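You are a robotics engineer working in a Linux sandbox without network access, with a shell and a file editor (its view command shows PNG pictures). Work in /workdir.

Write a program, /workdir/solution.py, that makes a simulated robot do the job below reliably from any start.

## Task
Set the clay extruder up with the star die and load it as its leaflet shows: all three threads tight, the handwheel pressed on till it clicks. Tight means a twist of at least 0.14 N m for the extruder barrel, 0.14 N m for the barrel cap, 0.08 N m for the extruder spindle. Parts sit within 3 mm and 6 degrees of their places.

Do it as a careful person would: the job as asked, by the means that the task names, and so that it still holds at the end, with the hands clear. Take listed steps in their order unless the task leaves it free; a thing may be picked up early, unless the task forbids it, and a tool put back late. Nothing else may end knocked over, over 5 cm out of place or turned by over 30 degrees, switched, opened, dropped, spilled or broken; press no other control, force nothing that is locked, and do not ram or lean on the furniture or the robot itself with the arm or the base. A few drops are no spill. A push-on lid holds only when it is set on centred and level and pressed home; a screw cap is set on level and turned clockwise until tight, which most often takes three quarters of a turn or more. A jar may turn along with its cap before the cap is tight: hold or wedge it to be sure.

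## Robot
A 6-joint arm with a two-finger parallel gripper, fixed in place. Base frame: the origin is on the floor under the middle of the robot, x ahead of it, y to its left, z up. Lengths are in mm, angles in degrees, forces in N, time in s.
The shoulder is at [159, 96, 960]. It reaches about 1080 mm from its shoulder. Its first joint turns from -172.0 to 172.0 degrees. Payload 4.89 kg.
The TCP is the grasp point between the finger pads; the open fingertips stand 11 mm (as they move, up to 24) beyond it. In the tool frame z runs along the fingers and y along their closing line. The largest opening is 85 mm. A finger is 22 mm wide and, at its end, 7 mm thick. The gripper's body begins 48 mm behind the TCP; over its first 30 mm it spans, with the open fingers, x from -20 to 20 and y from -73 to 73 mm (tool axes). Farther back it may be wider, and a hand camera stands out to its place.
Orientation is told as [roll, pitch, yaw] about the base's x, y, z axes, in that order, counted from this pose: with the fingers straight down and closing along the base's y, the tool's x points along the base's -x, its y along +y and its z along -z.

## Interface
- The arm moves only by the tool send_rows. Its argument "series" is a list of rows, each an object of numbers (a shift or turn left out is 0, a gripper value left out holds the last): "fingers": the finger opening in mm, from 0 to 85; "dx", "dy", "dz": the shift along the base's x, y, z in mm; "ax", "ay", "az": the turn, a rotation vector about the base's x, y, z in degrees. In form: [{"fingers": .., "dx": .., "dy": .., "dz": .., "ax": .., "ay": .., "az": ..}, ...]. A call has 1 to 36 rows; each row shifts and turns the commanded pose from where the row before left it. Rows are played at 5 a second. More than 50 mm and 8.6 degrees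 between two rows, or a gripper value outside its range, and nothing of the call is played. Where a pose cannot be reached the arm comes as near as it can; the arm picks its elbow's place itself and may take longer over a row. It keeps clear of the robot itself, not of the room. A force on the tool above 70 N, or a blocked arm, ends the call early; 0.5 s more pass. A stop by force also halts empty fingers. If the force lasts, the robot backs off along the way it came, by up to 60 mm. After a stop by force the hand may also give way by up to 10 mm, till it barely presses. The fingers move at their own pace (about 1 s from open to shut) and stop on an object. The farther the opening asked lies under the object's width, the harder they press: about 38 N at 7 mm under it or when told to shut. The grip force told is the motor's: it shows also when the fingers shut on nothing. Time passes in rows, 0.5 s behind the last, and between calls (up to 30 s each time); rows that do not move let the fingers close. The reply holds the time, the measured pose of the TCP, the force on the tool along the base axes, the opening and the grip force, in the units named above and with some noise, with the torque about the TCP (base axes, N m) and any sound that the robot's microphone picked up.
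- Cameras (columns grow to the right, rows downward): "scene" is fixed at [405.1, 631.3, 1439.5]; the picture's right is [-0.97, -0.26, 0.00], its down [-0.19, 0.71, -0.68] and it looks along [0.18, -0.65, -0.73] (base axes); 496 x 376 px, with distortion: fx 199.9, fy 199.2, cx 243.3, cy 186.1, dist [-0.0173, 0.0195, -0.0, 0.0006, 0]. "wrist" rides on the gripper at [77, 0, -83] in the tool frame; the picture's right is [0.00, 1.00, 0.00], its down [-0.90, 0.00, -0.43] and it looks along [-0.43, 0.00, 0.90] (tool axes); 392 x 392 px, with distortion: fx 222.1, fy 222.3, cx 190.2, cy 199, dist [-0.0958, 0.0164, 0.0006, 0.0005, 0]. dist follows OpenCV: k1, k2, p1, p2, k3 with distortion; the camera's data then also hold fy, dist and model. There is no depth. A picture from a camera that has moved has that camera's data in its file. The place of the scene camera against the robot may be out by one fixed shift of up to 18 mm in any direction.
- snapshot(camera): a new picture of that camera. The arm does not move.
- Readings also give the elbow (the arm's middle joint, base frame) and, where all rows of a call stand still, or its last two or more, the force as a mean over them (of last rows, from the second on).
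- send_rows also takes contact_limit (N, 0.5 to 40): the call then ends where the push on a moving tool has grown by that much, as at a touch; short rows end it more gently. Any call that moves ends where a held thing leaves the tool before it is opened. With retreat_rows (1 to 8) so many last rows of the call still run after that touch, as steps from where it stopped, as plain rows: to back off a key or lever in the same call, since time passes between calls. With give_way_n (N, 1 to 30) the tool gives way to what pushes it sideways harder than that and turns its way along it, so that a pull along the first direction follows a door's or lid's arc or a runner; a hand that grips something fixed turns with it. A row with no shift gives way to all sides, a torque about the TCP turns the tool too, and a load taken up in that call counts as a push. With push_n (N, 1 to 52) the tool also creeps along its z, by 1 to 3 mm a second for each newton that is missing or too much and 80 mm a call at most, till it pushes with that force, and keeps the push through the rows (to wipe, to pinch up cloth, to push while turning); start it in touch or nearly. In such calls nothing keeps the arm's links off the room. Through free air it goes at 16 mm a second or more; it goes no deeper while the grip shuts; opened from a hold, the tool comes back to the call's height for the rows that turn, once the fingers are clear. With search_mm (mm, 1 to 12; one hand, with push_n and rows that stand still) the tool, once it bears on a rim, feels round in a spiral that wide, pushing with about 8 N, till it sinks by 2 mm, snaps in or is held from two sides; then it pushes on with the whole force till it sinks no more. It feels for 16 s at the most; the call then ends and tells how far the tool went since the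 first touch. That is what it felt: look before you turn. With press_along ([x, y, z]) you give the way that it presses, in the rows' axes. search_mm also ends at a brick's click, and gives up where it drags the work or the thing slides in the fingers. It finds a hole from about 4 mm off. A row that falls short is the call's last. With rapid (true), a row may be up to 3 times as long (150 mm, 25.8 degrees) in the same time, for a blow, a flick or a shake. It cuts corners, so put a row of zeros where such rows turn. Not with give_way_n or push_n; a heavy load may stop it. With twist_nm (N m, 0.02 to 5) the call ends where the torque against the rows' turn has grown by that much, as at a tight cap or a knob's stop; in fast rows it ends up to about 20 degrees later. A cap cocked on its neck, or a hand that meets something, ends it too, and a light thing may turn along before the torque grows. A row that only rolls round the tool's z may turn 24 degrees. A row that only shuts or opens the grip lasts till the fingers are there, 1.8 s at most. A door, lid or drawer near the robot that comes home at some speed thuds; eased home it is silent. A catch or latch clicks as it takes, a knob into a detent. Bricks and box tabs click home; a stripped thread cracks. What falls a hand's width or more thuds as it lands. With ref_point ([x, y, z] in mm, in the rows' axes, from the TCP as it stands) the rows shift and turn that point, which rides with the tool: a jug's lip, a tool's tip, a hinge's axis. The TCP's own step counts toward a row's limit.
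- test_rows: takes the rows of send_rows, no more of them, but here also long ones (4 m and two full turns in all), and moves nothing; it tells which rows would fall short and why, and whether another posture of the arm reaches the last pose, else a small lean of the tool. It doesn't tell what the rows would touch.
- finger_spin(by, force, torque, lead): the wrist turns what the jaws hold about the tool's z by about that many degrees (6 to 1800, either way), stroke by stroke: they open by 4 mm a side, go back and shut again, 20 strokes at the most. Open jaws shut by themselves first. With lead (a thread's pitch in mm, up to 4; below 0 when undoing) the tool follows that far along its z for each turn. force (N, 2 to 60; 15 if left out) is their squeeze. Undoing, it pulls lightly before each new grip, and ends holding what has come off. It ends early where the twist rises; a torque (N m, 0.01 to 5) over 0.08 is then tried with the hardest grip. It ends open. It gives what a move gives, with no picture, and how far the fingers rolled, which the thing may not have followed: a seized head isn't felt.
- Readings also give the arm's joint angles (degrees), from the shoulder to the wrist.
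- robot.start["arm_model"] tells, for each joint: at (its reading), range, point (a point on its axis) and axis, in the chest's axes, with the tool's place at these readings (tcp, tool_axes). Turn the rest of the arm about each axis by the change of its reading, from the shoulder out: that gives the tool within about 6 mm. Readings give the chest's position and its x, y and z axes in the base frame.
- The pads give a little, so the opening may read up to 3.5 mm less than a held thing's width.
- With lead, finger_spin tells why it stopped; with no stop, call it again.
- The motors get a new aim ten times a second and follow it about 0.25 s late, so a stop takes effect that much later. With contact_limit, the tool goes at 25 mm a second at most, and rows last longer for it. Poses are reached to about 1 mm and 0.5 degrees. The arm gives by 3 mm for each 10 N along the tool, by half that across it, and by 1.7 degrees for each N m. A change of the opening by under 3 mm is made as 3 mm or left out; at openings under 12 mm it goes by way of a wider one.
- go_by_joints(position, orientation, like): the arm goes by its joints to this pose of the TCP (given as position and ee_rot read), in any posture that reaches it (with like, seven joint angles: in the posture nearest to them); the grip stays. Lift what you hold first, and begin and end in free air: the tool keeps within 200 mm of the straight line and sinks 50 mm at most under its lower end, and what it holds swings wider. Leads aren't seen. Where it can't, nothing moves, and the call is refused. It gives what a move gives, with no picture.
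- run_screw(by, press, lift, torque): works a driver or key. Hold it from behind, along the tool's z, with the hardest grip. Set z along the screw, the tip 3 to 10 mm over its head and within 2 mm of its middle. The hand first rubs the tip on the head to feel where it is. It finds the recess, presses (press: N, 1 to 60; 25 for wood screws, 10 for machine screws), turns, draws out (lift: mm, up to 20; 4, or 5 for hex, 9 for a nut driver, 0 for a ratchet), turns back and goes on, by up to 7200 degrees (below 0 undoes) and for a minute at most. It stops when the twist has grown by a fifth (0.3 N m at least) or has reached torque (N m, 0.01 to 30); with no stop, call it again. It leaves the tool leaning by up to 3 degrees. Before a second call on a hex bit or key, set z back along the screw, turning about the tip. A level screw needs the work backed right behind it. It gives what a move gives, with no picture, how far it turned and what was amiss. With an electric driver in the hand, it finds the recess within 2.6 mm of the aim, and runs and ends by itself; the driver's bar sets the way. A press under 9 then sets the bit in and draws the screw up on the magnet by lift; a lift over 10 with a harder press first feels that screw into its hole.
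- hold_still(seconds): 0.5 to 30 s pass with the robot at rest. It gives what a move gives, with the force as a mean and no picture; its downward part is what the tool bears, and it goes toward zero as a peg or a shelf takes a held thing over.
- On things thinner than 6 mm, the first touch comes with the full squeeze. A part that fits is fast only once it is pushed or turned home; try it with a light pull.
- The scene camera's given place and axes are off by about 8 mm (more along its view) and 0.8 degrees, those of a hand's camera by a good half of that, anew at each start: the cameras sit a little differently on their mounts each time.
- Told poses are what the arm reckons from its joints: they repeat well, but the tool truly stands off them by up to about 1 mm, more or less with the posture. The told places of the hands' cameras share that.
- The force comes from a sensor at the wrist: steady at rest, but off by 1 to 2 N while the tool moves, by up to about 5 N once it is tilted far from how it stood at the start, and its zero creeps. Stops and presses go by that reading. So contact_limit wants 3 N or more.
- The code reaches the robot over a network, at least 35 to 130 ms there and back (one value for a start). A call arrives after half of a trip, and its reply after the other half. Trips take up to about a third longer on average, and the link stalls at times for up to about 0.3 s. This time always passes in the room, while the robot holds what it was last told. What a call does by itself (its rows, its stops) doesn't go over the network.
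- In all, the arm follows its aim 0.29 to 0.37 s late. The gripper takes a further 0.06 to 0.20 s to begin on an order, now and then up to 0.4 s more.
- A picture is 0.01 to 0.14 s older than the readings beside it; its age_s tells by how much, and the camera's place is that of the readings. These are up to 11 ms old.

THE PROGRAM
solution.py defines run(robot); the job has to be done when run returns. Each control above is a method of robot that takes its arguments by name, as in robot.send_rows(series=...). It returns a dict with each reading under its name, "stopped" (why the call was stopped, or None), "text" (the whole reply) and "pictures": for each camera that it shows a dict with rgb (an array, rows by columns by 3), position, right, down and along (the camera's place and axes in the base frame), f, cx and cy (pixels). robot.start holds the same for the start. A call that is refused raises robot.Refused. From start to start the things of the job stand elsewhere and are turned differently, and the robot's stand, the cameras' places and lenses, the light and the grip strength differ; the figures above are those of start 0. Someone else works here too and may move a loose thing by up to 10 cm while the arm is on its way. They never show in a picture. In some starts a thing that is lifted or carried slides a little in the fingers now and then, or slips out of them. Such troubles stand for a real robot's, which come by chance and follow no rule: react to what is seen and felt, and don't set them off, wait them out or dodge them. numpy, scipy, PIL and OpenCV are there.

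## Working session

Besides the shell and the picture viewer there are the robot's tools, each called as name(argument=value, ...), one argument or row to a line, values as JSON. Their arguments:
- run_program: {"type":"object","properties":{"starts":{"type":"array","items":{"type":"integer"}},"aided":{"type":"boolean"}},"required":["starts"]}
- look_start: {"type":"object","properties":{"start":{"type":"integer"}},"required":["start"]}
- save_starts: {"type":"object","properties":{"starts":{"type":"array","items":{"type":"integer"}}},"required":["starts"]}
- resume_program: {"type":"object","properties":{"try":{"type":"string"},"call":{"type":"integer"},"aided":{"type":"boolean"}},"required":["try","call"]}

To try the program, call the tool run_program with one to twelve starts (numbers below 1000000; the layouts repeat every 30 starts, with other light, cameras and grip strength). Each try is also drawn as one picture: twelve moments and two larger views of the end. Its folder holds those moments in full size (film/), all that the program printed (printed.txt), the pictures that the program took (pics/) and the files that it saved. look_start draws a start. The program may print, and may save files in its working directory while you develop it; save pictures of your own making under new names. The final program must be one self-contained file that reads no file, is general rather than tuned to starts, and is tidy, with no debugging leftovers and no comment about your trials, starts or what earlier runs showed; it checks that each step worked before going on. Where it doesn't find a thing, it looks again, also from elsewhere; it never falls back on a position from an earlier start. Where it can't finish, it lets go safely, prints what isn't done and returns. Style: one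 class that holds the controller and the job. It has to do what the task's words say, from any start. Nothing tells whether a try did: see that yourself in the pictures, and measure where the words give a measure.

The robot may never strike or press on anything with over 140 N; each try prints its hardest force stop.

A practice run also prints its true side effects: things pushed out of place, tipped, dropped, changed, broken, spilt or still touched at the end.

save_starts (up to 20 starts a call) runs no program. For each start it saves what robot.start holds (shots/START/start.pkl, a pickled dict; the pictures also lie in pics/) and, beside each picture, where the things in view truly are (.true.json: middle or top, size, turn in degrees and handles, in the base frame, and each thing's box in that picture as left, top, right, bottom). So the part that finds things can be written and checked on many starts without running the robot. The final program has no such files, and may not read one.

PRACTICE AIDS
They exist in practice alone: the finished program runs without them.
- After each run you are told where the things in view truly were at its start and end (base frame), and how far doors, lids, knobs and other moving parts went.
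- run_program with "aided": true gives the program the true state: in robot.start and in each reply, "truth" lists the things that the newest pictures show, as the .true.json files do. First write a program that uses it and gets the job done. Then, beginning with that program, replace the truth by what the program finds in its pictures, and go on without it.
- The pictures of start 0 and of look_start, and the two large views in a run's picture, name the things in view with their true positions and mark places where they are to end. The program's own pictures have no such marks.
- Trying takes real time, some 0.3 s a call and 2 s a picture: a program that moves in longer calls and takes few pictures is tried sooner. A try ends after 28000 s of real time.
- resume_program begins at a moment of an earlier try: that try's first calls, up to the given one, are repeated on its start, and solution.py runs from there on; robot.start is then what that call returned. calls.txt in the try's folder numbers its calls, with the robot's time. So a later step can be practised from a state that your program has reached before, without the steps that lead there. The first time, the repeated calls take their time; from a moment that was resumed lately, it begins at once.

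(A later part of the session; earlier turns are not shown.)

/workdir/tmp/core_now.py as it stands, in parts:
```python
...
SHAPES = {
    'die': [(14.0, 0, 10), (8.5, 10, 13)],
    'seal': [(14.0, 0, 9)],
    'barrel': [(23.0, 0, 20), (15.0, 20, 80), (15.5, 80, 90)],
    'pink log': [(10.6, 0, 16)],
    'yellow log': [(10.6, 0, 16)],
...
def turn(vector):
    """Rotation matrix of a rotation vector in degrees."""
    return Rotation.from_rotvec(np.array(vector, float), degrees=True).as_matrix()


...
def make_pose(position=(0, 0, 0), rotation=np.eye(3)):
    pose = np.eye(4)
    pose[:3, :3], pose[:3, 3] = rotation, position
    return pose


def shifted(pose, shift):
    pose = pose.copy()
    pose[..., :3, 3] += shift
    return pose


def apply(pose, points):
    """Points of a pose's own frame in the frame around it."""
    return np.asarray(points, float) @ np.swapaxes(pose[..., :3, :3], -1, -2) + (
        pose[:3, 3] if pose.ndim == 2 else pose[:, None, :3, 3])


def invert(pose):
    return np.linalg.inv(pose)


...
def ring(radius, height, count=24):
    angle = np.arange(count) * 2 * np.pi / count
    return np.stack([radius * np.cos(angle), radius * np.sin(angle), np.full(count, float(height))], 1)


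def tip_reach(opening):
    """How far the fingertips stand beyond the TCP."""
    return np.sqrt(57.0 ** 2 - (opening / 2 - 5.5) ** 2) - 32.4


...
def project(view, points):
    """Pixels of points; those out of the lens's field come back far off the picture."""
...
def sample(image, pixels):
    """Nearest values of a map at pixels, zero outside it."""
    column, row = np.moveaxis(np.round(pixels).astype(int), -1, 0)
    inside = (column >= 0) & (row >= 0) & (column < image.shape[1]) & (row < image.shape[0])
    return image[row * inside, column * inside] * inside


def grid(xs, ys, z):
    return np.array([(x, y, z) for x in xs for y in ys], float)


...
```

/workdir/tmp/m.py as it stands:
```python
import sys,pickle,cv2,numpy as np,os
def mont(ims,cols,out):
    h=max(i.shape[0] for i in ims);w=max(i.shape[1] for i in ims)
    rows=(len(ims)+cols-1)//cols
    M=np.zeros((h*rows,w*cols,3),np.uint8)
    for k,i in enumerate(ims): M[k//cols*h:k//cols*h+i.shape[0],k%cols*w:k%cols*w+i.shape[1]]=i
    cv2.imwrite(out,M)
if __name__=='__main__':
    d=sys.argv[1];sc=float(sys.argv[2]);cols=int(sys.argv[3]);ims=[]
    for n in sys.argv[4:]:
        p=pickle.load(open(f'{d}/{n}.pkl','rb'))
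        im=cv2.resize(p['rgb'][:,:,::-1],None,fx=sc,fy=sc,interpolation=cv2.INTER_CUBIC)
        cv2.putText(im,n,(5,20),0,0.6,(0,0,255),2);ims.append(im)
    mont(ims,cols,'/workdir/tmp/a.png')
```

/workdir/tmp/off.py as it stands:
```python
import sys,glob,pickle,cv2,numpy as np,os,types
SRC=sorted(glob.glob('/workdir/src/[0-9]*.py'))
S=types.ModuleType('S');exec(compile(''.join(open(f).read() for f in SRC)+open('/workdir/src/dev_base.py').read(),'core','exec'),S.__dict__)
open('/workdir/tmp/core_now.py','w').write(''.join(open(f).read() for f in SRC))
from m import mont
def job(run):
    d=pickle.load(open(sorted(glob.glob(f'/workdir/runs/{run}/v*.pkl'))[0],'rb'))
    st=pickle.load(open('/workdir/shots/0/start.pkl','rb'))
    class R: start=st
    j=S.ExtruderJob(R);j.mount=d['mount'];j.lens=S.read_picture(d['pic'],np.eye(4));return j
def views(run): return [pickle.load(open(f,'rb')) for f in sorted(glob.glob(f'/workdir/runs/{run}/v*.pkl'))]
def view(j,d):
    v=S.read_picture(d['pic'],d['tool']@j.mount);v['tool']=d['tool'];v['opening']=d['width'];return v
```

run_program(
  starts=[30,32,33,35,38,39,41,46,48,49,50,53],
  aided=true,
)

```text
start 30: the program ran to its end; ended at 78 s after 44 calls; force stops 0; side effects: none; picture: runs/007_start30/film.png
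truly, at the start (base frame, mm): star die middle [530.0, 135.0, 746.0], turned 60.0 degrees; nylon seal middle [760.0, 329.0, 744.0], turned 124.0 degrees; pink clay log middle [687.0, 229.0, 748.0], turned 117.0 degrees; yellow clay log middle [626.0, 260.0, 748.0], turned -90.0 degrees; teal clay log middle [731.0, 199.0, 748.0], turned -142.0 degrees; white piston middle [962.0, 121.0, 747.0], turned -86.0 degrees; extruder barrel middle [818.0, 141.0, 760.0], turned -94.0 degrees; barrel cap middle [558.0, 240.0, 750.0], turned 177.0 degrees; extruder spindle middle [619.0, 60.0, 753.0], turned 103.0 degrees; red handwheel middle [909.0, 75.0, 750.0], turned 156.0 degrees; green lid middle [405.0, 234.0, 746.0], turned -45.0 degrees; red lid middle [354.0, 286.0, 746.0], turned -45.0 degrees; hair die middle [663.0, 359.0, 746.0], turned -45.0 degrees; ribbon die middle [747.0, 274.0, 746.0], turned -45.0 degrees; clay tub strip middle [355.0, 390.0, 755.0], turned -45.0 degrees; purple lid middle [302.0, 337.0, 746.0], turned -45.0 degrees
truly, at the end (base frame, mm): star die middle [530.0, 135.0, 746.0], turned 60.0 degrees; nylon seal middle [760.0, 329.0, 744.0], turned 124.0 degrees; pink clay log middle [687.0, 229.0, 748.0], turned 117.0 degrees; yellow clay log middle [626.0, 260.0, 748.0], turned -90.0 degrees; teal clay log middle [731.0, 199.0, 748.0], turned -142.0 degrees; white piston middle [962.0, 121.0, 747.0], turned -86.0 degrees; extruder barrel middle [818.0, 141.0, 760.0], turned -94.0 degrees; barrel cap middle [558.0, 240.0, 750.0], turned 177.0 degrees; extruder spindle middle [619.0, 60.0, 753.0], turned 103.0 degrees; red handwheel middle [909.0, 75.0, 750.0], turned 156.0 degrees; spindle block middle [811.0, 33.0, 758.0], turned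 -45.0 degrees; ribbon die middle [747.0, 274.0, 746.0], turned -45.0 degrees; green lid middle [405.0, 234.0, 746.0], turned -45.0 degrees; hair die middle [663.0, 359.0, 746.0], turned -45.0 degrees; red lid middle [354.0, 286.0, 746.0], turned -45.0 degrees; wooden tray middle [546.0, 447.0, 752.0], turned -45.0 degrees
1.9333333333333333 [704. 128. 740.]
    t 4.0 p [794.4, 100.3, 1017.9] e [0.1, 20.0, 0.1] F [-0.6, 0.6, -0.9] T [-0.09, -0.04, 0.03] w 85.2 g 0.0 stop None | mean force: [-0.65, 0.6, -0.67]
[[-2.38914752 50.87024564 31.6134271  62.49696747 90.75118545 -2.33914858]] [-2.4, 50.8, 0.0, 31.7, 62.6, 90.7, -2.4]
0.4791666666666667 [944. 232. 740.] [0. 0. 0.]
[697.86291501 131.99494937 740.        ]
[-0.6  0.5 -0.4]
[-0.3 -0.1 -0.3]
[-0.2  0.2  0.5]
[ 0.3 -0.2 -0. ]
[ 0.3  0.3 -0.1]
[0.3 0.2 0. ]
[ 0.2  0.1 -0.3]

start 32: the program ran to its end; ended at 79 s after 44 calls; force stops 0; side effects: none; picture: runs/007_start32/film.png
truly, at the start (base frame, mm): star die middle [955.0, -88.0, 746.0], turned 139.0 degrees; nylon seal middle [659.0, -213.0, 744.0], turned -12.0 degrees; pink clay log middle [617.0, -4.0, 748.0], turned 159.0 degrees; yellow clay log middle [644.0, -66.0, 748.0], turned -100.0 degrees; teal clay log middle [544.0, 1.0, 748.0], turned -31.0 degrees; white piston middle [727.0, 151.0, 747.0], turned -127.0 degrees; extruder barrel middle [878.0, 57.0, 760.0], turned -27.0 degrees; barrel cap middle [579.0, 66.0, 750.0], turned 31.0 degrees; extruder spindle middle [710.0, -147.0, 753.0], turned 76.0 degrees; red handwheel middle [827.0, -27.0, 750.0], turned -76.0 degrees
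truly, at the end (base frame, mm): star die middle [955.0, -88.0, 746.0], turned 139.0 degrees; nylon seal middle [659.0, -213.0, 744.0], turned -12.0 degrees; pink clay log middle [617.0, -4.0, 748.0], turned 159.0 degrees; yellow clay log middle [644.0, -66.0, 748.0], turned -100.0 degrees; teal clay log middle [544.0, 1.0, 748.0], turned -31.0 degrees; white piston middle [727.0, 151.0, 747.0], turned -127.0 degrees; extruder barrel middle [878.0, 57.0, 760.0], turned -27.0 degrees; barrel cap middle [579.0, 66.0, 750.0], turned 31.0 degrees; extruder spindle middle [710.0, -147.0, 753.0], turned 76.0 degrees; red handwheel middle [827.0, -27.0, 750.0], turned -76.0 degrees; spindle block middle [846.0, -143.0, 758.0], turned -45.0 degrees; ribbon die middle [783.0, 97.0, 746.0], turned -45.0 degrees; hair die middle [698.0, 182.0, 746.0], turned -45.0 degrees; green lid middle [441.0, 57.0, 746.0], turned -45.0 degrees; red lid middle [389.0, 109.0, 746.0], turned -45.0 degrees; extruder leaflet middle [1001.0, 167.0, 873.0], turned -45.0 degrees
1.63125 [736. -16. 740.]
    t 5.7 p [807.1, -0.3, 1017.6] e [-0.1, 20.0, 45.0] F [-0.1, 0.7, 1.0] T [-0.08, -0.07, 0.02] w 85.2 g 0.0 stop None | mean force: [-0.09, 1.02, 1.04]
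[[ -5.39616486  46.25862675  41.74907856  75.02277887 105.34488884
  -48.65713722]] [-5.4, 46.3, 0.0, 41.7, 74.9, 105.4, -48.6]
0.7437499999999999 [736. -64. 740.] [  0.   0. -40.]
[732.86291501 -44.00505063 740.        ]
[-0.   0.5 -0.1]
[-0.   0.4  0.1]
[ 0.2  0.2 -0.3]
[ 0.2 -0.2 -0.2]
[ 0.2 -0.5  0.2]
[-0.4  0.   0.3]
[-0.   0.6 -0.3]

start 33: the program ran to its end; ended at 79 s after 44 calls; force stops 0; side effects: none; picture: runs/007_start33/film.png
truly, at the start (base frame, mm): star die middle [948.0, -23.0, 746.0], turned 149.0 degrees; nylon seal middle [770.0, 152.0, 744.0], turned -49.0 degrees; pink clay log middle [699.0, -114.0, 748.0], turned 27.0 degrees; yellow clay log middle [965.0, -177.0, 748.0], turned 8.0 degrees; teal clay log middle [636.0, 138.0, 748.0], turned 56.0 degrees; white piston middle [843.0, -170.0, 747.0], turned 17.0 degrees; extruder barrel middle [700.0, 91.0, 760.0], turned 72.0 degrees; barrel cap middle [811.0, -227.0, 750.0], turned -53.0 degrees; extruder spindle middle [603.0, 35.0, 753.0], turned 39.0 degrees; red handwheel middle [1019.0, -49.0, 750.0], turned -21.0 degrees; green lid middle [476.0, 93.0, 746.0], turned -45.0 degrees
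truly, at the end (base frame, mm): nylon seal middle [770.0, 152.0, 744.0], turned -49.0 degrees; pink clay log middle [699.0, -114.0, 748.0], turned 27.0 degrees; teal clay log middle [636.0, 138.0, 748.0], turned 56.0 degrees; extruder barrel middle [700.0, 91.0, 760.0], turned 72.0 degrees; barrel cap middle [811.0, -227.0, 750.0], turned -53.0 degrees; extruder spindle middle [603.0, 35.0, 753.0], turned 39.0 degrees; red handwheel middle [1019.0, -49.0, 750.0], turned -21.0 degrees; green lid middle [476.0, 93.0, 746.0], turned -45.0 degrees; red lid middle [424.0, 144.0, 746.0], turned -45.0 degrees; hair die middle [733.0, 217.0, 746.0], turned -45.0 degrees; ribbon die middle [818.0, 132.0, 746.0], turned -45.0 degrees; wooden tray middle [617.0, 305.0, 752.0], turned -45.0 degrees; clay tub strip middle [426.0, 249.0, 755.0], turned -45.0 degrees; purple lid middle [373.0, 196.0, 746.0], turned -45.0 degrees; spindle block middle [882.0, -108.0, 758.0], turned -45.0 degrees; blue lid middle [321.0, 247.0, 746.0], turned -45.0 degrees
1.6833333333333333 [760.   0. 740.]
    t 4.7 p [841.4, 2.3, 1017.5] e [-0.2, 20.1, 29.8] F [0.7, -0.9, 0.7] T [0.12, 0.09, -0.05] w 85.1 g 0.0 stop None | mean force: [0.51, -0.61, 0.51]
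[[ -6.04758924  60.4308328   14.29326282  58.31689981 101.77600162
  -34.17945595]] [-6.1, 60.4, 0.0, 14.4, 58.4, 101.7, -34.2]
0.8479166666666667 [784. -24. 740.] [  0.   0. -48.]
[768.86291501  -9.00505063 740.        ]
[-0.3  0.5  0. ]
[0.4 0.8 0.1]
[ 0.8 -0.3  0. ]
[0.2 0.1 0.8]
[ 0.  -0.5 -0.1]
[-0.4 -0.6 -0.2]
[-0.4  0.7  0.1]

start 35: the program ran to its end; ended at 79 s after 44 calls; force stops 0; side effects: none; picture: runs/007_start35/film.png
truly, at the start (base frame, mm): star die middle [664.0, 27.0, 746.0], turned -63.0 degrees; nylon seal middle [892.0, 120.0, 744.0], turned 157.0 degrees; pink clay log middle [584.0, 194.0, 748.0], turned 29.0 degrees; yellow clay log middle [610.0, 57.0, 748.0], turned -156.0 degrees; teal clay log middle [519.0, 143.0, 748.0], turned -156.0 degrees; white piston middle [460.0, 170.0, 747.0], turned -166.0 degrees; extruder barrel middle [761.0, -74.0, 760.0], turned 163.0 degrees; barrel cap middle [831.0, 145.0, 750.0], turned -127.0 degrees; extruder spindle middle [758.0, 173.0, 753.0], turned -173.0 degrees; red handwheel middle [640.0, 251.0, 750.0], turned 6.0 degrees
truly, at the end (base frame, mm): star die middle [662.0, -32.0, 746.0], turned -63.0 degrees; nylon seal middle [892.0, 120.0, 744.0], turned 157.0 degrees; pink clay log middle [584.0, 194.0, 748.0], turned 29.0 degrees; yellow clay log middle [610.0, 57.0, 748.0], turned -156.0 degrees; teal clay log middle [519.0, 143.0, 748.0], turned -156.0 degrees; white piston middle [460.0, 170.0, 747.0], turned -166.0 degrees; extruder barrel middle [761.0, -74.0, 760.0], turned 163.0 degrees; barrel cap middle [831.0, 145.0, 750.0], turned -127.0 degrees; extruder spindle middle [758.0, 173.0, 753.0], turned -173.0 degrees; red handwheel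 middle [640.0, 251.0, 750.0], turned 6.0 degrees; ribbon die middle [747.0, 274.0, 746.0], turned -45.0 degrees; spindle block middle [811.0, 34.0, 758.0], turned -45.0 degrees; extruder leaflet middle [946.0, 285.0, 873.0], turned -46.0 degrees; hair die middle [662.0, 359.0, 746.0], turned -45.0 degrees; wooden tray middle [546.0, 447.0, 752.0], turned -45.0 degrees; green lid middle [405.0, 234.0, 746.0], turned -45.0 degrees
1.5145833333333334 [672. 168. 740.]
    t 5.9 p [759.2, 156.1, 1017.6] e [-0.1, 19.8, 14.9] F [0.7, -0.5, -0.6] T [0.08, 0.13, -0.04] w 85.0 g 0.1 stop None | mean force: [0.7, -0.35, -0.66]
[[  3.19003896  45.11132415  42.17301444  67.88448485  94.04031154
  -11.03651809]] [3.2, 45.1, 0.0, 42.1, 67.8, 94.0, -11.0]
1.23125 [688. 112. 740.] [  0.   0. -36.]
[697.86291501 132.99494937 740.        ]
[-0.1 -0.5 -0.3]
[ 0.2 -0.   0.6]
[-0.5 -0.5  0.2]
[0.  0.6 0.6]
[-0.  -0.3  0.3]
[-0.1 -0.1  0.3]
[-0.1 -0.1  0.3]

start 38: the program ran to its end; ended at 76 s after 45 calls; force stops 0; side effects: none; picture: runs/007_start38/film.png
truly, at the start (base frame, mm): star die middle [677.0, 243.0, 746.0], turned 143.0 degrees; pink clay log middle [783.0, -123.0, 748.0], turned 45.0 degrees; yellow clay log middle [610.0, 63.0, 748.0], turned -173.0 degrees; teal clay log middle [778.0, -51.0, 748.0], turned -57.0 degrees; white piston middle [736.0, -78.0, 747.0], turned -140.0 degrees; extruder barrel middle [626.0, 150.0, 760.0], turned -93.0 degrees; barrel cap middle [808.0, 11.0, 750.0], turned 118.0 degrees; extruder spindle middle [726.0, 87.0, 753.0], turned -4.0 degrees; red handwheel middle [776.0, 220.0, 750.0], turned 18.0 degrees; clay tub strip middle [461.0, 355.0, 755.0], turned -45.0 degrees; blue lid middle [356.0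, 354.0, 746.0], turned -45.0 degrees; purple lid middle [408.0, 302.0, 746.0], turned -45.0 degrees; red lid middle [460.0, 250.0, 746.0], turned -45.0 degrees; tea towel middle [445.0, 589.0, 756.0], its own corners [[422.0, 620.0, 741.0], [422.0, 485.0, 757.0], [490.0, 500.0, 741.0], [433.0, 696.0, 742.0]], 29% lying open; green lid middle [511.0, 199.0, 746.0], turned -45.0 degrees; wooden tray middle [652.0, 412.0, 752.0], turned -45.0 degrees
truly, at the end (base frame, mm): star die middle [677.0, 243.0, 746.0], turned 143.0 degrees; pink clay log middle [783.0, -123.0, 748.0], turned 45.0 degrees; yellow clay log middle [610.0, 63.0, 748.0], turned -173.0 degrees; teal clay log middle [778.0, -51.0, 748.0], turned -57.0 degrees; white piston middle [736.0, -78.0, 747.0], turned -140.0 degrees; extruder barrel middle [626.0, 150.0, 760.0], turned -93.0 degrees; barrel cap middle [808.0, 11.0, 750.0], turned 118.0 degrees; extruder spindle middle [726.0, 87.0, 753.0], turned -4.0 degrees; red handwheel middle [776.0, 220.0, 750.0], turned 18.0 degrees; ribbon die middle [853.0, 238.0, 746.0], turned -45.0 degrees; spindle block middle [917.0, -2.0, 758.0], turned -45.0 degrees; green lid middle [511.0, 199.0, 746.0], turned -45.0 degrees; red lid middle [460.0, 250.0, 746.0], turned -45.0 degrees; wooden tray middle [652.0, 412.0, 752.0], turned -45.0 degrees; extruder leaflet middle [1025.0, 299.0, 873.0], turned -55.0 degrees; clay tub strip middle [461.0, 355.0, 755.0], turned -45.0 degrees
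1.2666666666666666 [792.  96. 740.]
    t 5.4 p [851.7, 15.9, 1018.2] e [-0.1, 20.0, -60.0] F [1.2, -0.2, -1.6] T [0.07, 0.21, 0.07] w 85.3 g 0.0 stop None | mean force: [0.97, -0.56, -1.48]
[[-13.04578889  52.94241662  29.17976703  68.0968813   75.59588236
   45.15549881]] [-13.0, 53.0, 0.0, 29.1, 68.0, 75.6, 45.1]
0.6916666666666667 [1056.  112.  740.] [  -0.   -0. -140.]
[803.86291501  96.99494937 740.        ]
[0.3 0.2 0.3]
[-0.1 -0.2  0.8]
[-0.4  0.1  0.6]
[ 0.3 -0.4  0.5]
[-0.5  0.1  0. ]
[ 0.   0.  -0.1]
[-0.1  0.6  0.3]

start 39: the program ran to its end; ended at 75 s after 44 calls; force stops 0; side effects: none; picture: runs/007_start39/film.png
truly, at the start (base frame, mm): star die middle [806.0, 279.0, 746.0], turned -138.0 degrees; nylon seal middle [827.0, -20.0, 744.0], turned 144.0 degrees; pink clay log middle [768.0, 23.0, 748.0], turned 64.0 degrees; yellow clay log middle [677.0, 149.0, 748.0], turned -21.0 degrees; teal clay log middle [691.0, -4.0, 748.0], turned -46.0 degrees; white piston middle [656.0, 99.0, 747.0], turned 91.0 degrees; extruder barrel middle [891.0, 116.0, 760.0], turned -3.0 degrees; barrel cap middle [905.0, -129.0, 750.0], turned 82.0 degrees; extruder spindle middle [1032.0, 51.0, 753.0], turned 55.0 degrees; red handwheel middle [930.0, 199.0, 750.0], turned -166.0 degrees; clay tub strip middle [461.0, 355.0, 755.0], turned -45.0 degrees; blue lid middle [356.0, 354.0, 746.0], turned -45.0 degrees; purple lid middle [408.0, 302.0, 746.0], turned -45.0 degrees; red lid middle [460.0, 250.0, 746.0], turned -45.0 degrees; green lid middle [511.0, 199.0, 746.0], turned -45.0 degrees; tea towel middle [445.0, 589.0, 756.0], its own corners [[422.0, 620.0, 741.0], [422.0, 485.0, 757.0], [490.0, 500.0, 741.0], [433.0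, 696.0, 742.0]], 29% lying open
truly, at the end (base frame, mm): star die middle [806.0, 279.0, 746.0], turned -138.0 degrees; nylon seal middle [827.0, -20.0, 744.0], turned 144.0 degrees; pink clay log middle [768.0, 23.0, 748.0], turned 64.0 degrees; yellow clay log middle [677.0, 149.0, 748.0], turned -21.0 degrees; teal clay log middle [691.0, -4.0, 748.0], turned -46.0 degrees; white piston middle [656.0, 99.0, 747.0], turned 91.0 degrees; extruder barrel middle [891.0, 116.0, 760.0], turned -3.0 degrees; barrel cap middle [905.0, -129.0, 750.0], turned 82.0 degrees; extruder spindle middle [1032.0, 51.0, 753.0], turned 55.0 degrees; red handwheel middle [930.0, 199.0, 750.0], turned -166.0 degrees; spindle block middle [917.0, -2.0, 758.0], turned -45.0 degrees; extruder leaflet middle [1049.0, 312.0, 873.0], turned -41.0 degrees; ribbon die middle [853.0, 238.0, 746.0], turned -45.0 degrees; hair die middle [769.0, 323.0, 746.0], turned -45.0 degrees
1.5583333333333333 [776.  80. 740.]
    t 5.5 p [845.7, 7.1, 1018.1] e [0.0, 20.1, -44.8] F [-1.0, 0.4, 0.0] T [-0.03, -0.14, -0.02] w 85.3 g 0.0 stop None | mean force: [-0.7, 0.05, 0.26]
[[-12.59950946  57.23872594  20.24445528  60.27746418  79.44783892
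   30.59966419]] [-12.6, 57.3, 0.0, 20.2, 60.3, 79.5, 30.6]
1.1625 [816. 112. 740.] [  0.   0. -52.]
[803.86291501  96.99494937 740.        ]
[-0.7 -0.2 -0.3]
[-0.3  0.6  0.6]
[ 0.1  0.3 -0.7]
[ 0.5 -0.  -0.3]
[ 0.2 -0.  -0.5]
[-0.3 -0.   0.1]
[-0.1  0.2 -0.2]

start 41: the program ran to its end; ended at 78 s after 44 calls; force stops 0; side effects: none; picture: runs/007_start41/film.png
truly, at the start (base frame, mm): star die middle [398.0, 453.0, 746.0], turned 75.0 degrees; nylon seal middle [528.0, 440.0, 744.0], turned 106.0 degrees; pink clay log middle [426.0, 534.0, 748.0], turned 68.0 degrees; yellow clay log middle [473.0, 656.0, 748.0], turned 41.0 degrees; teal clay log middle [301.0, 513.0, 748.0], turned -17.0 degrees; white piston middle [266.0, 721.0, 747.0], turned -1.0 degrees; extruder barrel middle [335.0, 644.0, 760.0], turned -20.0 degrees; barrel cap middle [633.0, 735.0, 750.0], turned 161.0 degrees; extruder spindle middle [229.0, 549.0, 753.0], turned 103.0 degrees; red handwheel middle [503.0, 509.0, 750.0], turned -28.0 degrees
truly, at the end (base frame, mm): star die middle [398.0, 453.0, 746.0], turned 75.0 degrees; nylon seal middle [528.0, 440.0, 744.0], turned 106.0 degrees; pink clay log middle [426.0, 534.0, 748.0], turned 68.0 degrees; yellow clay log middle [473.0, 656.0, 748.0], turned 41.0 degrees; teal clay log middle [301.0, 513.0, 748.0], turned -17.0 degrees; white piston middle [266.0, 721.0, 747.0], turned -1.0 degrees; extruder barrel middle [335.0, 644.0, 760.0], turned -20.0 degrees; barrel cap middle [633.0, 735.0, 750.0], turned 161.0 degrees; extruder spindle middle [229.0, 549.0, 753.0], turned 103.0 degrees; red handwheel middle [503.0, 509.0, 750.0], turned -28.0 degrees; green lid middle [121.0, 452.0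, 746.0], turned 0.0 degrees; hair die middle [215.0, 722.0, 746.0], turned 0.0 degrees; ribbon die middle [335.0, 722.0, 746.0], turned 0.0 degrees; red lid middle [48.0, 452.0, 746.0], turned 0.0 degrees; wooden tray middle [70.0, 702.0, 752.0], turned 0.0 degrees; clay tub strip middle [-25.0, 527.0, 755.0], turned 0.0 degrees
1.0583333333333333 [384. 600. 740.]
    t 7.5 p [467.7, 641.0, 1017.9] e [-0.2, 20.1, 44.9] F [1.0, 0.7, 1.1] T [-0.06, 0.09, -0.01] w 85.2 g 0.1 stop None | mean force: [0.64, 0.39, 1.3]
[[47.19218313 56.29624275 21.37780452 57.58133104 89.41231322  2.15262143]] [47.2, 56.3, 0.0, 21.3, 57.5, 89.4, 2.2]
0.5645833333333333 [456. 584. 740.] [0. 0. 0.]
[400. 587. 740.]
[-0.3 -0.2 -0.3]
[-0.5  0.  -0.3]
[ 0.1  0.9 -0.3]
[ 0.6  0.5 -0.2]
[ 0.3  0.6 -0.3]
[0.4 0.3 0.3]
[ 0.2 -0.5  0. ]

start 46: the program ran to its end; ended at 83 s after 44 calls; force stops 0; side effects: none; picture: runs/007_start46/film.png
truly, at the start (base frame, mm): star die middle [608.0, 126.0, 746.0], turned -131.0 degrees; nylon seal middle [857.0, -36.0, 744.0], turned 166.0 degrees; pink clay log middle [643.0, 190.0, 748.0], turned 173.0 degrees; yellow clay log middle [697.0, 220.0, 748.0], turned -77.0 degrees; teal clay log middle [707.0, 77.0, 748.0], turned 169.0 degrees; white piston middle [512.0, 90.0, 747.0], turned -5.0 degrees; extruder barrel middle [654.0, -25.0, 760.0], turned 92.0 degrees; barrel cap middle [785.0, 58.0, 750.0], turned 7.0 degrees; extruder spindle middle [913.0, 5.0, 753.0], turned -132.0 degrees; red handwheel middle [644.0, -128.0, 750.0], turned -38.0 degrees; wooden tray middle [511.0, 341.0, 752.0], turned -45.0 degrees; hair die middle [627.0, 252.0, 746.0], turned -45.0 degrees; clay tub strip middle [320.0, 284.0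, 755.0], turned -45.0 degrees; tea towel middle [303.0, 518.0, 756.0], its own corners [[280.0, 549.0, 741.0], [281.0, 415.0, 757.0], [349.0, 429.0, 741.0], [292.0, 625.0, 742.0]], 29% lying open; red lid middle [318.0, 180.0, 746.0], turned -45.0 degrees; purple lid middle [267.0, 231.0, 746.0], turned -45.0 degrees
truly, at the end (base frame, mm): star die middle [608.0, 126.0, 746.0], turned -131.0 degrees; nylon seal middle [857.0, -36.0, 744.0], turned 166.0 degrees; pink clay log middle [643.0, 190.0, 748.0], turned 173.0 degrees; yellow clay log middle [697.0, 220.0, 748.0], turned -77.0 degrees; teal clay log middle [707.0, 77.0, 748.0], turned 169.0 degrees; white piston middle [512.0, 90.0, 747.0], turned -5.0 degrees; extruder barrel middle [654.0, -25.0, 760.0], turned 92.0 degrees; barrel cap middle [785.0, 58.0, 750.0], turned 7.0 degrees; extruder spindle middle [913.0, 5.0, 753.0], turned -132.0 degrees; red handwheel middle [644.0, -128.0, 750.0], turned -38.0 degrees; spindle block middle [776.0, -73.0, 758.0], turned -45.0 degrees; extruder leaflet middle [930.0, 237.0, 873.0], turned -45.0 degrees; ribbon die middle [712.0, 168.0, 746.0], turned -45.0 degrees; hair die middle [627.0, 252.0, 746.0], turned -45.0 degrees
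1.6104166666666666 [632.  24. 740.]
    t 4.8 p [718.9, -22.4, 1017.7] e [0.1, 20.1, -14.6] F [0.2, 2.1, 0.3] T [-0.34, 0.02, 0.11] w 85.3 g 0.0 stop None | mean force: [0.33, 1.79, 0.28]
[[-13.81315366  34.95679098  59.28608122  74.14590553  89.62960844
    0.73893557]] [-13.8, 34.9, 0.0, 59.4, 74.2, 89.6, 0.8]
0.49166666666666664 [696.   8. 740.] [  0.   0. -52.]
[662.86291501  25.99494937 740.        ]
[ 0.2 -0.1 -0.3]
[ 0.   0.3 -0.3]
[ 0.4  0.3 -0.3]
[ 0.5  0.2 -0.2]
[-0.1 -0.   0. ]
[ 0.   0.5 -0.5]
[ 0.   0.1 -0.2]

start 48: the program ran to its end; ended at 74 s after 44 calls; force stops 0; side effects: none; picture: runs/007_start48/film.png
truly, at the start (base frame, mm): star die middle [417.0, 402.0, 746.0], turned 95.0 degrees; nylon seal middle [228.0, 416.0, 744.0], turned -50.0 degrees; pink clay log middle [467.0, 394.0, 748.0], turned -179.0 degrees; yellow clay log middle [638.0, 460.0, 748.0], turned -68.0 degrees; teal clay log middle [309.0, 533.0, 748.0], turned -28.0 degrees; white piston middle [581.0, 321.0, 747.0], turned 45.0 degrees; extruder barrel middle [396.0, 546.0, 760.0], turned 116.0 degrees; barrel cap middle [537.0, 595.0, 750.0], turned 138.0 degrees; extruder spindle middle [284.0, 409.0, 753.0], turned 83.0 degrees; red handwheel middle [453.0, 646.0, 750.0], turned -107.0 degrees; spindle block middle [550.0, 497.0, 758.0], turned 0.0 degrees
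truly, at the end (base frame, mm): star die middle [417.0, 402.0, 746.0], turned 95.0 degrees; nylon seal middle [228.0, 416.0, 744.0], turned -50.0 degrees; pink clay log middle [467.0, 394.0, 748.0], turned -179.0 degrees; yellow clay log middle [638.0, 460.0, 748.0], turned -68.0 degrees; teal clay log middle [309.0, 533.0, 748.0], turned -28.0 degrees; white piston middle [581.0, 321.0, 747.0], turned 45.0 degrees; extruder barrel middle [396.0, 546.0, 760.0], turned 116.0 degrees; barrel cap middle [537.0, 595.0, 750.0], turned 138.0 degrees; extruder spindle middle [284.0, 409.0, 753.0], turned 83.0 degrees; red handwheel middle [453.0, 646.0, 750.0], turned -107.0 degrees; green lid middle [121.0, 352.0, 746.0], turned 0.0 degrees; ribbon die middle [335.0, 622.0, 746.0], turned 0.0 degrees; hair die middle [215.0, 622.0, 746.0], turned 0.0 degrees; red lid middle [48.0, 352.0, 746.0], turned 0.0 degrees; spindle block middle [550.0, 497.0, 758.0], turned 0.0 degrees; wooden tray middle [70.0, 602.0, 752.0], turned 0.0 degrees
1.5270833333333333 [376. 488. 740.]
    t 3.8 p [467.8, 518.2, 1017.9] e [-0.2, 19.9, 29.8] F [0.0, -0.4, -0.3] T [0.06, 0.01, -0.03] w 85.2 g 0.0 stop None | mean force: [-0.22, -0.29, 0.0]
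[[38.97978702 34.31367709 60.35189628 74.97069579 87.08493865  8.63859118]] [39.0, 34.3, 0.0, 60.4, 75.0, 87.1, 8.7]
0.8166666666666667 [424. 496. 740.] [ 0.  0. -4.]
[400. 487. 740.]
[-0.3 -0.2 -0.3]
[ 0.   0.4 -0.1]
[ 0.1  0.2 -0.2]
[ 0.4 -0.4  0.1]
[ 0.5 -0.2 -0.6]
[-0.1  0.  -0.4]
[-0.5 -0.2 -0.1]

start 49: the program ran to its end; ended at 73 s after 44 calls; force stops 0; side effects: none; picture: runs/007_start49/film.png
truly, at the start (base frame, mm): star die middle [495.0, -392.0, 746.0], turned 21.0 degrees; nylon seal middle [624.0, -687.0, 744.0], turned -53.0 degrees; pink clay log middle [450.0, -612.0, 748.0], turned 84.0 degrees; yellow clay log middle [643.0, -478.0, 748.0], turned 105.0 degrees; teal clay log middle [601.0, -529.0, 748.0], turned 172.0 degrees; extruder barrel middle [433.0, -310.0, 760.0], turned -105.0 degrees; barrel cap middle [485.0, -535.0, 750.0], turned 18.0 degrees; extruder spindle middle [411.0, -727.0, 753.0], turned 28.0 degrees; red handwheel middle [592.0, -362.0, 750.0], turned 84.0 degrees; green lid middle [402.0, -221.0, 746.0], turned -90.0 degrees; red lid middle [402.0, -148.0, 746.0], turned -90.0 degrees
truly, at the end (base frame, mm): star die middle [495.0, -392.0, 746.0], turned 21.0 degrees; pink clay log middle [450.0, -612.0, 748.0], turned 84.0 degrees; extruder barrel middle [433.0, -310.0, 760.0], turned -105.0 degrees; barrel cap middle [485.0, -535.0, 750.0], turned 18.0 degrees; extruder spindle middle [411.0, -727.0, 753.0], turned 28.0 degrees; red handwheel middle [592.0, -362.0, 750.0], turned 84.0 degrees; spindle block middle [547.0, -650.0, 758.0], turned -90.0 degrees; ribbon die middle [672.0, -435.0, 746.0], turned -90.0 degrees
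1.18125 [ 536. -488.  740.]
    t 3.8 p [593.1, -527.5, 1018.0] e [0.0, 19.9, -0.1] F [-0.7, -0.3, -0.7] T [0.04, -0.06, 0.01] w 85.3 g 0.1 stop None | mean force: [-0.45, -0.36, -0.81]
[[-50.12066932  46.9459652   40.41320785  74.2657757  105.11900697
  -48.27558867]] [-50.1, 47.0, 0.0, 40.3, 74.1, 105.1, -48.2]
0.9312499999999999 [ 528. -520.  740.] [  0.   0. -88.]
[ 537. -500.  740.]
[-0.3  0.2 -0.5]
[-0.1  0.   0. ]
[-0.1  0.   0.5]
[ 0.7 -0.2  0. ]
[ 0.6 -0.3 -0.4]
[-0.2 -0.1 -0.3]
[-0.3 -0.2 -0.5]

start 50: the program ran to its end; ended at 80 s after 44 calls; force stops 0; side effects: none; picture: runs/007_start50/film.png
truly, at the start (base frame, mm): star die middle [600.0, 182.0, 746.0], turned -148.0 degrees; nylon seal middle [931.0, 240.0, 744.0], turned -152.0 degrees; pink clay log middle [680.0, 304.0, 748.0], turned 106.0 degrees; yellow clay log middle [632.0, 100.0, 748.0], turned -17.0 degrees; teal clay log middle [792.0, 442.0, 748.0], turned 130.0 degrees; white piston middle [857.0, -79.0, 747.0], turned 9.0 degrees; extruder barrel middle [765.0, 93.0, 760.0], turned 147.0 degrees; barrel cap middle [933.0, 154.0, 750.0], turned -38.0 degrees; extruder spindle middle [675.0, 207.0, 753.0], turned -81.0 degrees; red handwheel middle [846.0, 20.0, 750.0], turned 134.0 degrees; green lid middle [511.0, 269.0, 746.0], turned -45.0 degrees; red lid middle [460.0, 321.0, 746.0], turned -45.0 degrees; purple lid middle [408.0, 373.0, 746.0], turned -45.0 degrees; clay tub strip middle [461.0, 426.0, 755.0], turned -45.0 degrees; blue lid middle [356.0, 424.0, 746.0], turned -45.0 degrees; wooden tray middle [652.0, 482.0, 752.0], turned -45.0 degrees
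truly, at the end (base frame, mm): star die middle [600.0, 182.0, 746.0], turned -148.0 degrees; pink clay log middle [680.0, 304.0, 748.0], turned 106.0 degrees; yellow clay log middle [632.0, 100.0, 748.0], turned -17.0 degrees; white piston middle [857.0, -79.0, 747.0], turned 9.0 degrees; extruder barrel middle [765.0, 93.0, 760.0], turned 147.0 degrees; barrel cap middle [933.0, 154.0, 750.0], turned -38.0 degrees; extruder spindle middle [675.0, 207.0, 753.0], turned -81.0 degrees; red handwheel middle [846.0, 20.0, 750.0], turned 134.0 degrees; green lid middle [511.0, 269.0, 746.0], turned -45.0 degrees; red lid middle [460.0, 321.0, 746.0], turned -45.0 degrees; spindle block middle [917.0, 69.0, 758.0], turned -45.0 degrees; wooden tray middle [652.0, 482.0, 752.0], turned -45.0 degrees; clay tub strip middle [461.0, 426.0, 755.0], turned -45.0 degrees; purple lid middle [408.0, 373.0, 746.0], turned -45.0 degrees; blue lid middle [356.0, 424.0, 746.0], turned -45.0 degrees; extruder leaflet middle [1074.0, 383.0, 873.0], turned -45.0 degrees
1.8083333333333333 [800. 144. 740.]
    t 5.7 p [859.8, 62.9, 1017.7] e [-0.1, 19.8, -60.1] F [0.2, 0.4, -0.6] T [-0.04, 0.05, 0.01] w 85.2 g 0.0 stop None | mean force: [0.25, 0.18, -0.61]
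[[-9.7092891  54.40501608 26.71303331 68.11300994 74.93860589 48.64673441]] [-9.7, 54.4, 0.0, 26.7, 68.2, 74.9, 48.7]
0.44166666666666665 [832. 152. 740.] [  0.   0. -52.]
[803.86291501 167.99494937 740.        ]
[-0.   0.9 -0.4]
[0.9 0.5 0. ]
[-0.1 -0.4 -0.2]
[ 0.2 -0.4  0.3]
[ 0.9 -0.8 -0.2]
[-0.8 -0.4  0.2]
[-0.7  0.3  0. ]

start 53: the program ran to its end; ended at 78 s after 44 calls; force stops 0; side effects: none; picture: runs/007_start53/film.png
truly, at the start (base frame, mm): star die middle [486.0, 81.0, 746.0], turned -106.0 degrees; nylon seal middle [741.0, -159.0, 744.0], turned 73.0 degrees; pink clay log middle [789.0, 175.0, 748.0], turned -80.0 degrees; yellow clay log middle [704.0, 306.0, 748.0], turned -144.0 degrees; teal clay log middle [694.0, 185.0, 748.0], turned 37.0 degrees; white piston middle [528.0, -7.0, 747.0], turned -37.0 degrees; extruder barrel middle [917.0, 59.0, 760.0], turned 14.0 degrees; barrel cap middle [806.0, 103.0, 750.0], turned -168.0 degrees; extruder spindle middle [642.0, -30.0, 753.0], turned 146.0 degrees; red handwheel middle [622.0, 210.0, 750.0], turned 29.0 degrees; wooden tray middle [511.0, 412.0, 752.0], turned -45.0 degrees; clay tub strip middle [320.0, 355.0, 755.0], turned -45.0 degrees; tea towel middle [303.0, 589.0, 756.0], its own corners [[280.0, 620.0, 741.0], [281.0, 485.0, 757.0], [349.0, 500.0, 741.0], [292.0, 696.0, 742.0]], 29% lying open; purple lid middle [267.0, 302.0, 746.0], turned -45.0 degrees; red lid middle [318.0, 250.0, 746.0], turned -45.0 degrees; blue lid middle [215.0, 354.0, 746.0], turned -45.0 degrees
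truly, at the end (base frame, mm): star die middle [486.0, 81.0, 746.0], turned -106.0 degrees; nylon seal middle [741.0, -159.0, 744.0], turned 73.0 degrees; pink clay log middle [789.0, 175.0, 748.0], turned -80.0 degrees; yellow clay log middle [704.0, 306.0, 748.0], turned -144.0 degrees; teal clay log middle [694.0, 185.0, 748.0], turned 37.0 degrees; white piston middle [528.0, -7.0, 747.0], turned -37.0 degrees; extruder barrel middle [917.0, 59.0, 760.0], turned 14.0 degrees; barrel cap middle [806.0, 103.0, 750.0], turned -168.0 degrees; extruder spindle middle [642.0, -30.0, 753.0], turned 146.0 degrees; red handwheel middle [622.0, 210.0, 750.0], turned 29.0 degrees; spindle block middle [776.0, -2.0, 758.0], turned -45.0 degrees; ribbon die middle [712.0, 238.0, 746.0], turned -45.0 degrees; hair die middle [627.0, 323.0, 746.0], turned -45.0 degrees; green lid middle [370.0, 199.0, 746.0], turned -45.0 degrees; red lid middle [318.0, 250.0, 746.0], turned -45.0 degrees; extruder leaflet middle [930.0, 308.0, 873.0], turned -45.0 degrees
1.6791666666666667 [640. 112. 740.]
    t 4.9 p [710.0, 38.8, 1017.9] e [0.1, 20.0, -45.1] F [-0.1, 0.8, 0.8] T [-0.14, -0.01, -0.01] w 85.2 g 0.0 stop None | mean force: [-0.02, 0.41, 0.35]
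[[-12.53155907  29.8792725   68.03350569  80.91251304  79.30491527
   30.98310432]] [-12.5, 29.8, 0.0, 68.1, 81.0, 79.3, 31.0]
0.9958333333333333 [680. 112. 740.] [  0.   0. -52.]
[662.86291501  96.99494937 740.        ]
[-0.5 -0.1 -0.1]
[-0.2 -0.1 -0.5]
[ 0.4 -0.   0. ]
[0.2 0.1 0.1]
[ 0.2 -0.  -0.4]
[-0.2  0.2  0.2]
[-0.1 -0.   0. ]
```

```bash
cd /workdir/src; cat > 01_vision.py <<'E'
# Radius of the opening in the top of a part; what shows through it is left out of a fit.
OPENINGS = {'seat': 14.0, 'seal': 10.5, 'die': 6.0, 'cap': 4.5, 'barrel': 12.5, 'ribbon die': 7.0, 'hair die': 7.0}


def box_corners(xs, ys, zs):
    return np.array(list(itertools.product(xs, ys, zs)), float)


def draw_hulls(view, solids, margin):
    """Mask of what convex solids, each given by its points, cover in a picture."""
    mask = np.zeros(view['light'].shape, np.uint8)
    for points in solids:
        pixels = project(view, points)
        pixels = pixels[pixels[:, 0] > -1e3]
        if len(pixels) > 2:
            cv2.fillConvexPoly(mask, cv2.convexHull(np.round(pixels * 8).astype(np.int32)), 1, shift=3)
    return cv2.dilate(mask, cv2.getStructuringElement(cv2.MORPH_ELLIPSE, (2 * margin + 1,) * 2)) > 0


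def hand_mask(view, margin=2):
    half, tip = view['opening'] / 2, tip_reach(view['opening'])
    solids = [box_corners((-19, 19), (-40, 40), (-47, -70))]
    for sign in (-1, 1):
        pad = box_corners((-11, 11), (half, half + 7.5), (tip, tip - 38))
        back = box_corners((-8, 8), (half + 4, half + 14.5), (tip - 6, tip - 38))
        joint = box_corners((-19, 19), (half + 0.5, half + 17), (tip - 38, tip - 48))
        link = np.vstack([joint, box_corners((-19, 19), (6, 20), (-66,))])
        crank = np.vstack([box_corners((-14, 14), (half + 10, half + 34), (tip - 41,)), box_corners((-14, 14), (50, 73), (-70,))])
        solids += [solid * [1, sign, 1] for solid in (pad, back, link, crank)]
    return draw_hulls(view, [apply(view['tool'], solid) for solid in solids], margin)


def hull_distance(corners, pixels):
    """Signed distance of pixels from the convex hull of corners, positive outside."""
    hull = corners[cv2.convexHull(corners.astype(np.float32), returnPoints=False)[:, 0]]
    edges = np.roll(hull, -1, 0) - hull
    normals = np.c_[edges[:, 1], -edges[:, 0]] / (np.linalg.norm(edges, axis=1, keepdims=True) + 1e-9)
    return (pixels @ normals.T - (hull * normals).sum(1)).max(1)


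def faces(view, shape, pose):
    """The sides and visible ends of a shape from back to front, as (cylinder, ring heights)."""
    eye = apply(invert(pose), view['pose'][:3, 3])[2]
    found = []
    for index in np.argsort([-max(h0 - eye, eye - h1) for _, h0, h1 in shape], kind='stable'):
        _, h0, h1 = shape[index]
        found.append((index, (h0, h1)))
        if not h0 - 1 < eye < h1 + 1:
            found.append((index, (h1 if eye > h1 else h0,)))
    return found


def face_distances(view, shape, pose, face_list, pixels):
    return np.array([hull_distance(project(view, apply(pose, np.vstack([ring(shape[index][0] * 1.003, h, 32) for h in heights]))), pixels)
                     for index, heights in face_list])


def coverage(distances, softness):
    """How much of each pixel each face takes, the background first."""
    shares, left = [], np.ones(distances.shape[1])
    for cover in 0.5 - 0.5 * np.tanh(distances[::-1] * 0.85 / softness):
        shares.append(cover * left)
        left = left * (1 - cover)
    return np.array([left] + shares[::-1])


def fit_shape(view, name, place, count, hidden, stages=(2.5, 1.4, 0.9)):
    """Fit a part's faces to a picture.  place maps count numbers (about mm, from zero) to its pose.

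    Each face and the background get a smooth colour of their own, so neither
    light nor colour cast need be known.  Returns the pose and the numbers with
    their information matrix, or None where too little of the part shows.
    """
    shape, numbers, information = SHAPES[name], np.zeros(count), None
    for softness in stages:
        pose = place(numbers)
        corners = project(view, apply(pose, np.vstack([ring(r, h) for r, *ends in shape for h in ends])))
        band = 2.5 * softness + 1
        low, high = np.maximum(corners.min(0) - band, 1).astype(int), np.minimum(corners.max(0) + band + 1, np.array(hidden.shape[::-1]) - 1).astype(int)
        if corners.min() < -1e3 or (high - low).min() < 6:
            return None
        pixels = np.mgrid[low[0]:high[0], low[1]:high[1]].reshape(2, -1).T
        face_list = faces(view, shape, pose)
        distances = face_distances(view, shape, pose, face_list, pixels)
        use = coverage(distances, band / 1.6).max(0) < 0.94
        wanted = use.sum()
        use &= ~hidden[pixels[:, 1], pixels[:, 0]]
        if use.sum() < max(0.3 * wanted, 40):
            return None
        if name in OPENINGS and face_list[-1][1] == (shape[-1][2],):
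            use &= hull_distance(project(view, apply(pose, ring(OPENINGS[name], shape[-1][2]))), pixels) > 0.5
        pixels = pixels[use][::1 + use.sum() // 2500]
        extra_blur = np.sqrt(max(softness ** 2 - 0.8, 0.05))
        colours = cv2.GaussianBlur(view['rgb'], (0, 0), extra_blur)[pixels[:, 1], pixels[:, 0]].astype(float)
        spread = (pixels - pixels.mean(0)) / pixels.std(0).mean()
        smooth = np.c_[np.ones(len(pixels)), spread, spread[:, 0] * spread[:, 1], spread[:, 0] ** 2 - spread[:, 1] ** 2]

        def design(values):
            shares = coverage(face_distances(view, shape, place(values), face_list, pixels), softness)
            return (shares.T[:, :, None] * smooth[:, None, :]).reshape(len(pixels), -1)

        stiffness = np.diag(np.tile([0.02, 1, 1, 3, 3], len(face_list) + 1))
        weight = np.ones((len(pixels), 1))
        for _ in range(8):
            basis = design(numbers)
            solver = np.linalg.solve(basis.T @ (basis * weight) + stiffness, (basis * weight).T)
            paint = solver @ colours
            residual = colours - basis @ paint
            whiten = np.linalg.inv(np.linalg.cholesky(residual.T @ (residual * weight) / weight.sum() + 0.1 * np.eye(3))).T
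            residual = residual @ whiten
            weight = 1 / (1 + (residual ** 2).sum(1, keepdims=True) / 9)
            slopes = [(design(numbers + 0.05 * step) - basis) @ paint @ whiten / 0.05 for step in np.eye(count)]
            slopes = np.array([((slope - basis @ (solver @ slope)) * np.sqrt(weight)).ravel() for slope in slopes])
            information = slopes @ slopes.T + 0.5 * np.eye(count)
            step = np.linalg.solve(information, slopes @ (residual * np.sqrt(weight)).ravel())
            numbers = numbers + 1.3 * step / max(1, np.abs(step).max() / (1.5 * softness))
            if np.abs(step).max() < 0.02 * softness:
                break
    return {'pose': place(numbers), 'numbers': numbers, 'information': information}


def slide(pose):
    """For fit_shape: a pose free to shift in x, y and, with a third number, z."""
    return lambda numbers: shifted(pose, np.r_[numbers, 0][:3])


E
cd ../tmp; cat > t2.py <<'E'
from off import *
import time
from scipy.optimize import least_squares
runs=[os.path.basename(r) for r in sorted(glob.glob('/workdir/runs/00[67]_*'))]
def overlay(v,name,pose,w=45,sc=4,hidden=None):
    shape=S.SHAPES[name]
    c=S.project(v,S.apply(pose,[0,0,shape[-1][2]/2])).round()
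    rgb=v['rgb'].copy()
    im=cv2.getRectSubPix(np.ascontiguousarray(rgb[:,:,::-1]),(2*w+1,2*w+1),(float(c[0]),float(c[1])))
    im=cv2.resize((255*(im/max(np.percentile(im,99.5),90)).clip(0,1)**.8).astype(np.uint8),None,fx=sc,fy=sc,interpolation=cv2.INTER_CUBIC)
    for i,hs in S.faces(v,shape,pose):
        px=S.project(v,S.apply(pose,np.vstack([S.ring(shape[i][0],h,40) for h in hs])))
        for p in cv2.convexHull(((px-c+w+.5)*sc-.5).astype(np.float32))[:,0]: cv2.circle(im,(int(round(p[0])),int(round(p[1]))),1,(255,0,255),-1)
    if hidden is not None:
        m=cv2.resize(cv2.getRectSubPix(hidden.astype(np.float32),(2*w+1,2*w+1),(float(c[0]),float(c[1]))),None,fx=sc,fy=sc,interpolation=cv2.INTER_NEAREST)>.5
        im[m^(cv2.erode(m.astype(np.uint8),np.ones((3,3)))>0)]=(255,255,0)
    return im
def ring_guess(v,near):
    # brightest blue-free blob inside blue
    best=None
    G=S.grid(np.arange(-14,14.1,1),np.arange(-14,14.1,1),0)+near
    f=v['red']-v['blue']
    a=S.sample(f,S.project(v,G[:,None]+S.ring(15,0,16))).mean(1)-S.sample(f,S.project(v,G[:,None]+S.ring(23,-4,16))).mean(1)
    return G[a.argmax()]
if __name__=='__main__':
  ims=[];OUT={}
  for r in runs:
    j=job(r);D=[d for d in views(r) if d['tag']=='calib'];b=D[0]['bench'];obs=[]
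    t=time.time()
    for d in D:
        v=view(j,d);g=ring_guess(v,S.apply(b,[0,0,57]))
        f=S.fit_shape(v,'seat',S.slide(S.make_pose(g-[0,0,4])),3,S.hand_mask(v,8))
        top=S.apply(f['pose'],[0,0,4]);obs.append((d['tool'],S.project(v,top),np.linalg.norm(top-v['pose'][:3,3])))
        if r==runs[0]: ims.append(overlay(v,'seat',f['pose'],40,3))
    def res(x):
        m=j.mount@S.make_pose(x[:3],S.turn(x[3:6]));o=[]
        for T,px,dist in obs:
            v=dict(j.lens,pose=T@m);o+=list(S.project(v,x[6:9])-px)
        return np.r_[o,x[:3]/5*.15,x[3:6]/.5*.15]
    s=least_squares(res,np.r_[np.zeros(6),S.apply(b,[0,0,57])]);x=s.x
    m=j.mount@S.make_pose(x[:3],S.turn(x[3:6]))
    print(r,x[:6].round(2),S.apply(S.invert(b),x[6:]).round(2),'rms',np.sqrt((s.fun[:-6]**2).mean()).round(2),'scale',np.round([dist/np.linalg.norm((T@m)[:3,3]-x[6:]) for T,px,dist in obs],3),round(time.time()-t,1))
    OUT[r]=m
  pickle.dump(OUT,open('mounts.pkl','wb'))
  j=job(runs[0]);j.mount=OUT[runs[0]]
  v=view(j,views(runs[0])[13]);ims.append(overlay(v,'seat',S.make_pose(S.apply(v['tool'],[10,-30,-10])),120,1,S.hand_mask(v)))
  mont(ims,4,'a.png')
E
python3 t2.py
```

```text
006_start1 [-0.21  2.45 -2.87  0.1  -0.01 -0.16] [ 0.81 -0.2  54.46] rms 0.09 scale [0.95  0.941 0.964 0.965 0.942 0.956 0.939] 0.6
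006_start4 [ 5.52  3.04  1.35 -0.39  0.2   0.02] [3.700e-01 2.000e-02 5.542e+01] rms 0.16 scale [0.934 0.928 0.935 0.95  0.912 0.927 0.917] 0.5
007_start30 [-1.55 -3.04  5.04 -0.45 -0.1  -0.12] [2.400e-01 5.000e-02 5.632e+01] rms 0.17 scale [0.98  0.932 0.984 0.961 0.929 0.982 0.923] 0.6
007_start32 [-6.13  0.65  3.33 -0.05  0.49 -0.15] [ 0.62 -0.42 55.89] rms 0.27 scale [0.947 0.944 0.952 0.962 0.941 0.99  0.935] 0.6
007_start33 [-0.64 -0.69  2.95 -0.4  -0.23 -0.05] [ 0.2   0.56 55.01] rms 0.15 scale [0.956 0.942 0.953 0.967 0.943 0.979 0.936] 0.5
007_start35 [ 0.29  2.7   0.36 -0.27  0.23  0.1 ] [ 0.55  0.18 56.62] rms 0.41 scale [0.926 0.917 0.952 0.929 0.91  0.927 0.912] 0.6
007_start38 [-1.73 -2.82 -4.97  0.36 -0.59  0.11] [-0.    0.14 55.15] rms 0.14 scale [0.932 0.921 0.939 0.941 0.922 0.931 0.912] 0.5
007_start39 [-3.8   1.67  1.7  -0.09  0.25 -0.04] [-0.76  0.31 54.4 ] rms 0.08 scale [0.935 0.931 0.946 0.952 0.928 0.937 0.903] 0.6
007_start41 [ 4.33 -2.08 -0.27  0.01  0.38  0.3 ] [2.300e-01 3.000e-02 5.495e+01] rms 0.13 scale [0.924 0.912 0.944 0.943 0.922 0.938 0.915] 0.5
007_start46 [-3.83  0.08 -1.   -0.29  0.28  0.07] [-0.5  -0.16 56.22] rms 0.28 scale [0.912 0.911 0.917 0.926 0.909 0.959 0.908] 0.5
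007_start48 [-0.98  0.13  1.01 -0.28  0.71  0.03] [ 0.41 -0.06 55.8 ] rms 0.3 scale [0.918 0.919 0.934 0.936 0.912 0.969 0.913] 0.6
007_start49 [-2.95  3.73 -1.81  0.01  0.61  0.33] [-0.19  0.12 55.15] rms 0.17 scale [0.911 0.911 0.916 0.935 0.898 0.912 0.9  ] 0.6
007_start50 [ 1.16 -3.45  9.06 -0.59  0.32  0.04] [ 0.67 -0.12 56.46] rms 0.19 scale [0.918 0.925 0.962 0.946 0.911 0.958 0.907] 0.6
007_start53 [-0.51 -0.91 -2.21 -0.32  0.54  0.39] [ 0.38  0.45 55.88] rms 0.23 scale [0.908 0.916 0.925 0.929 0.907 0.913 0.898] 0.6
```

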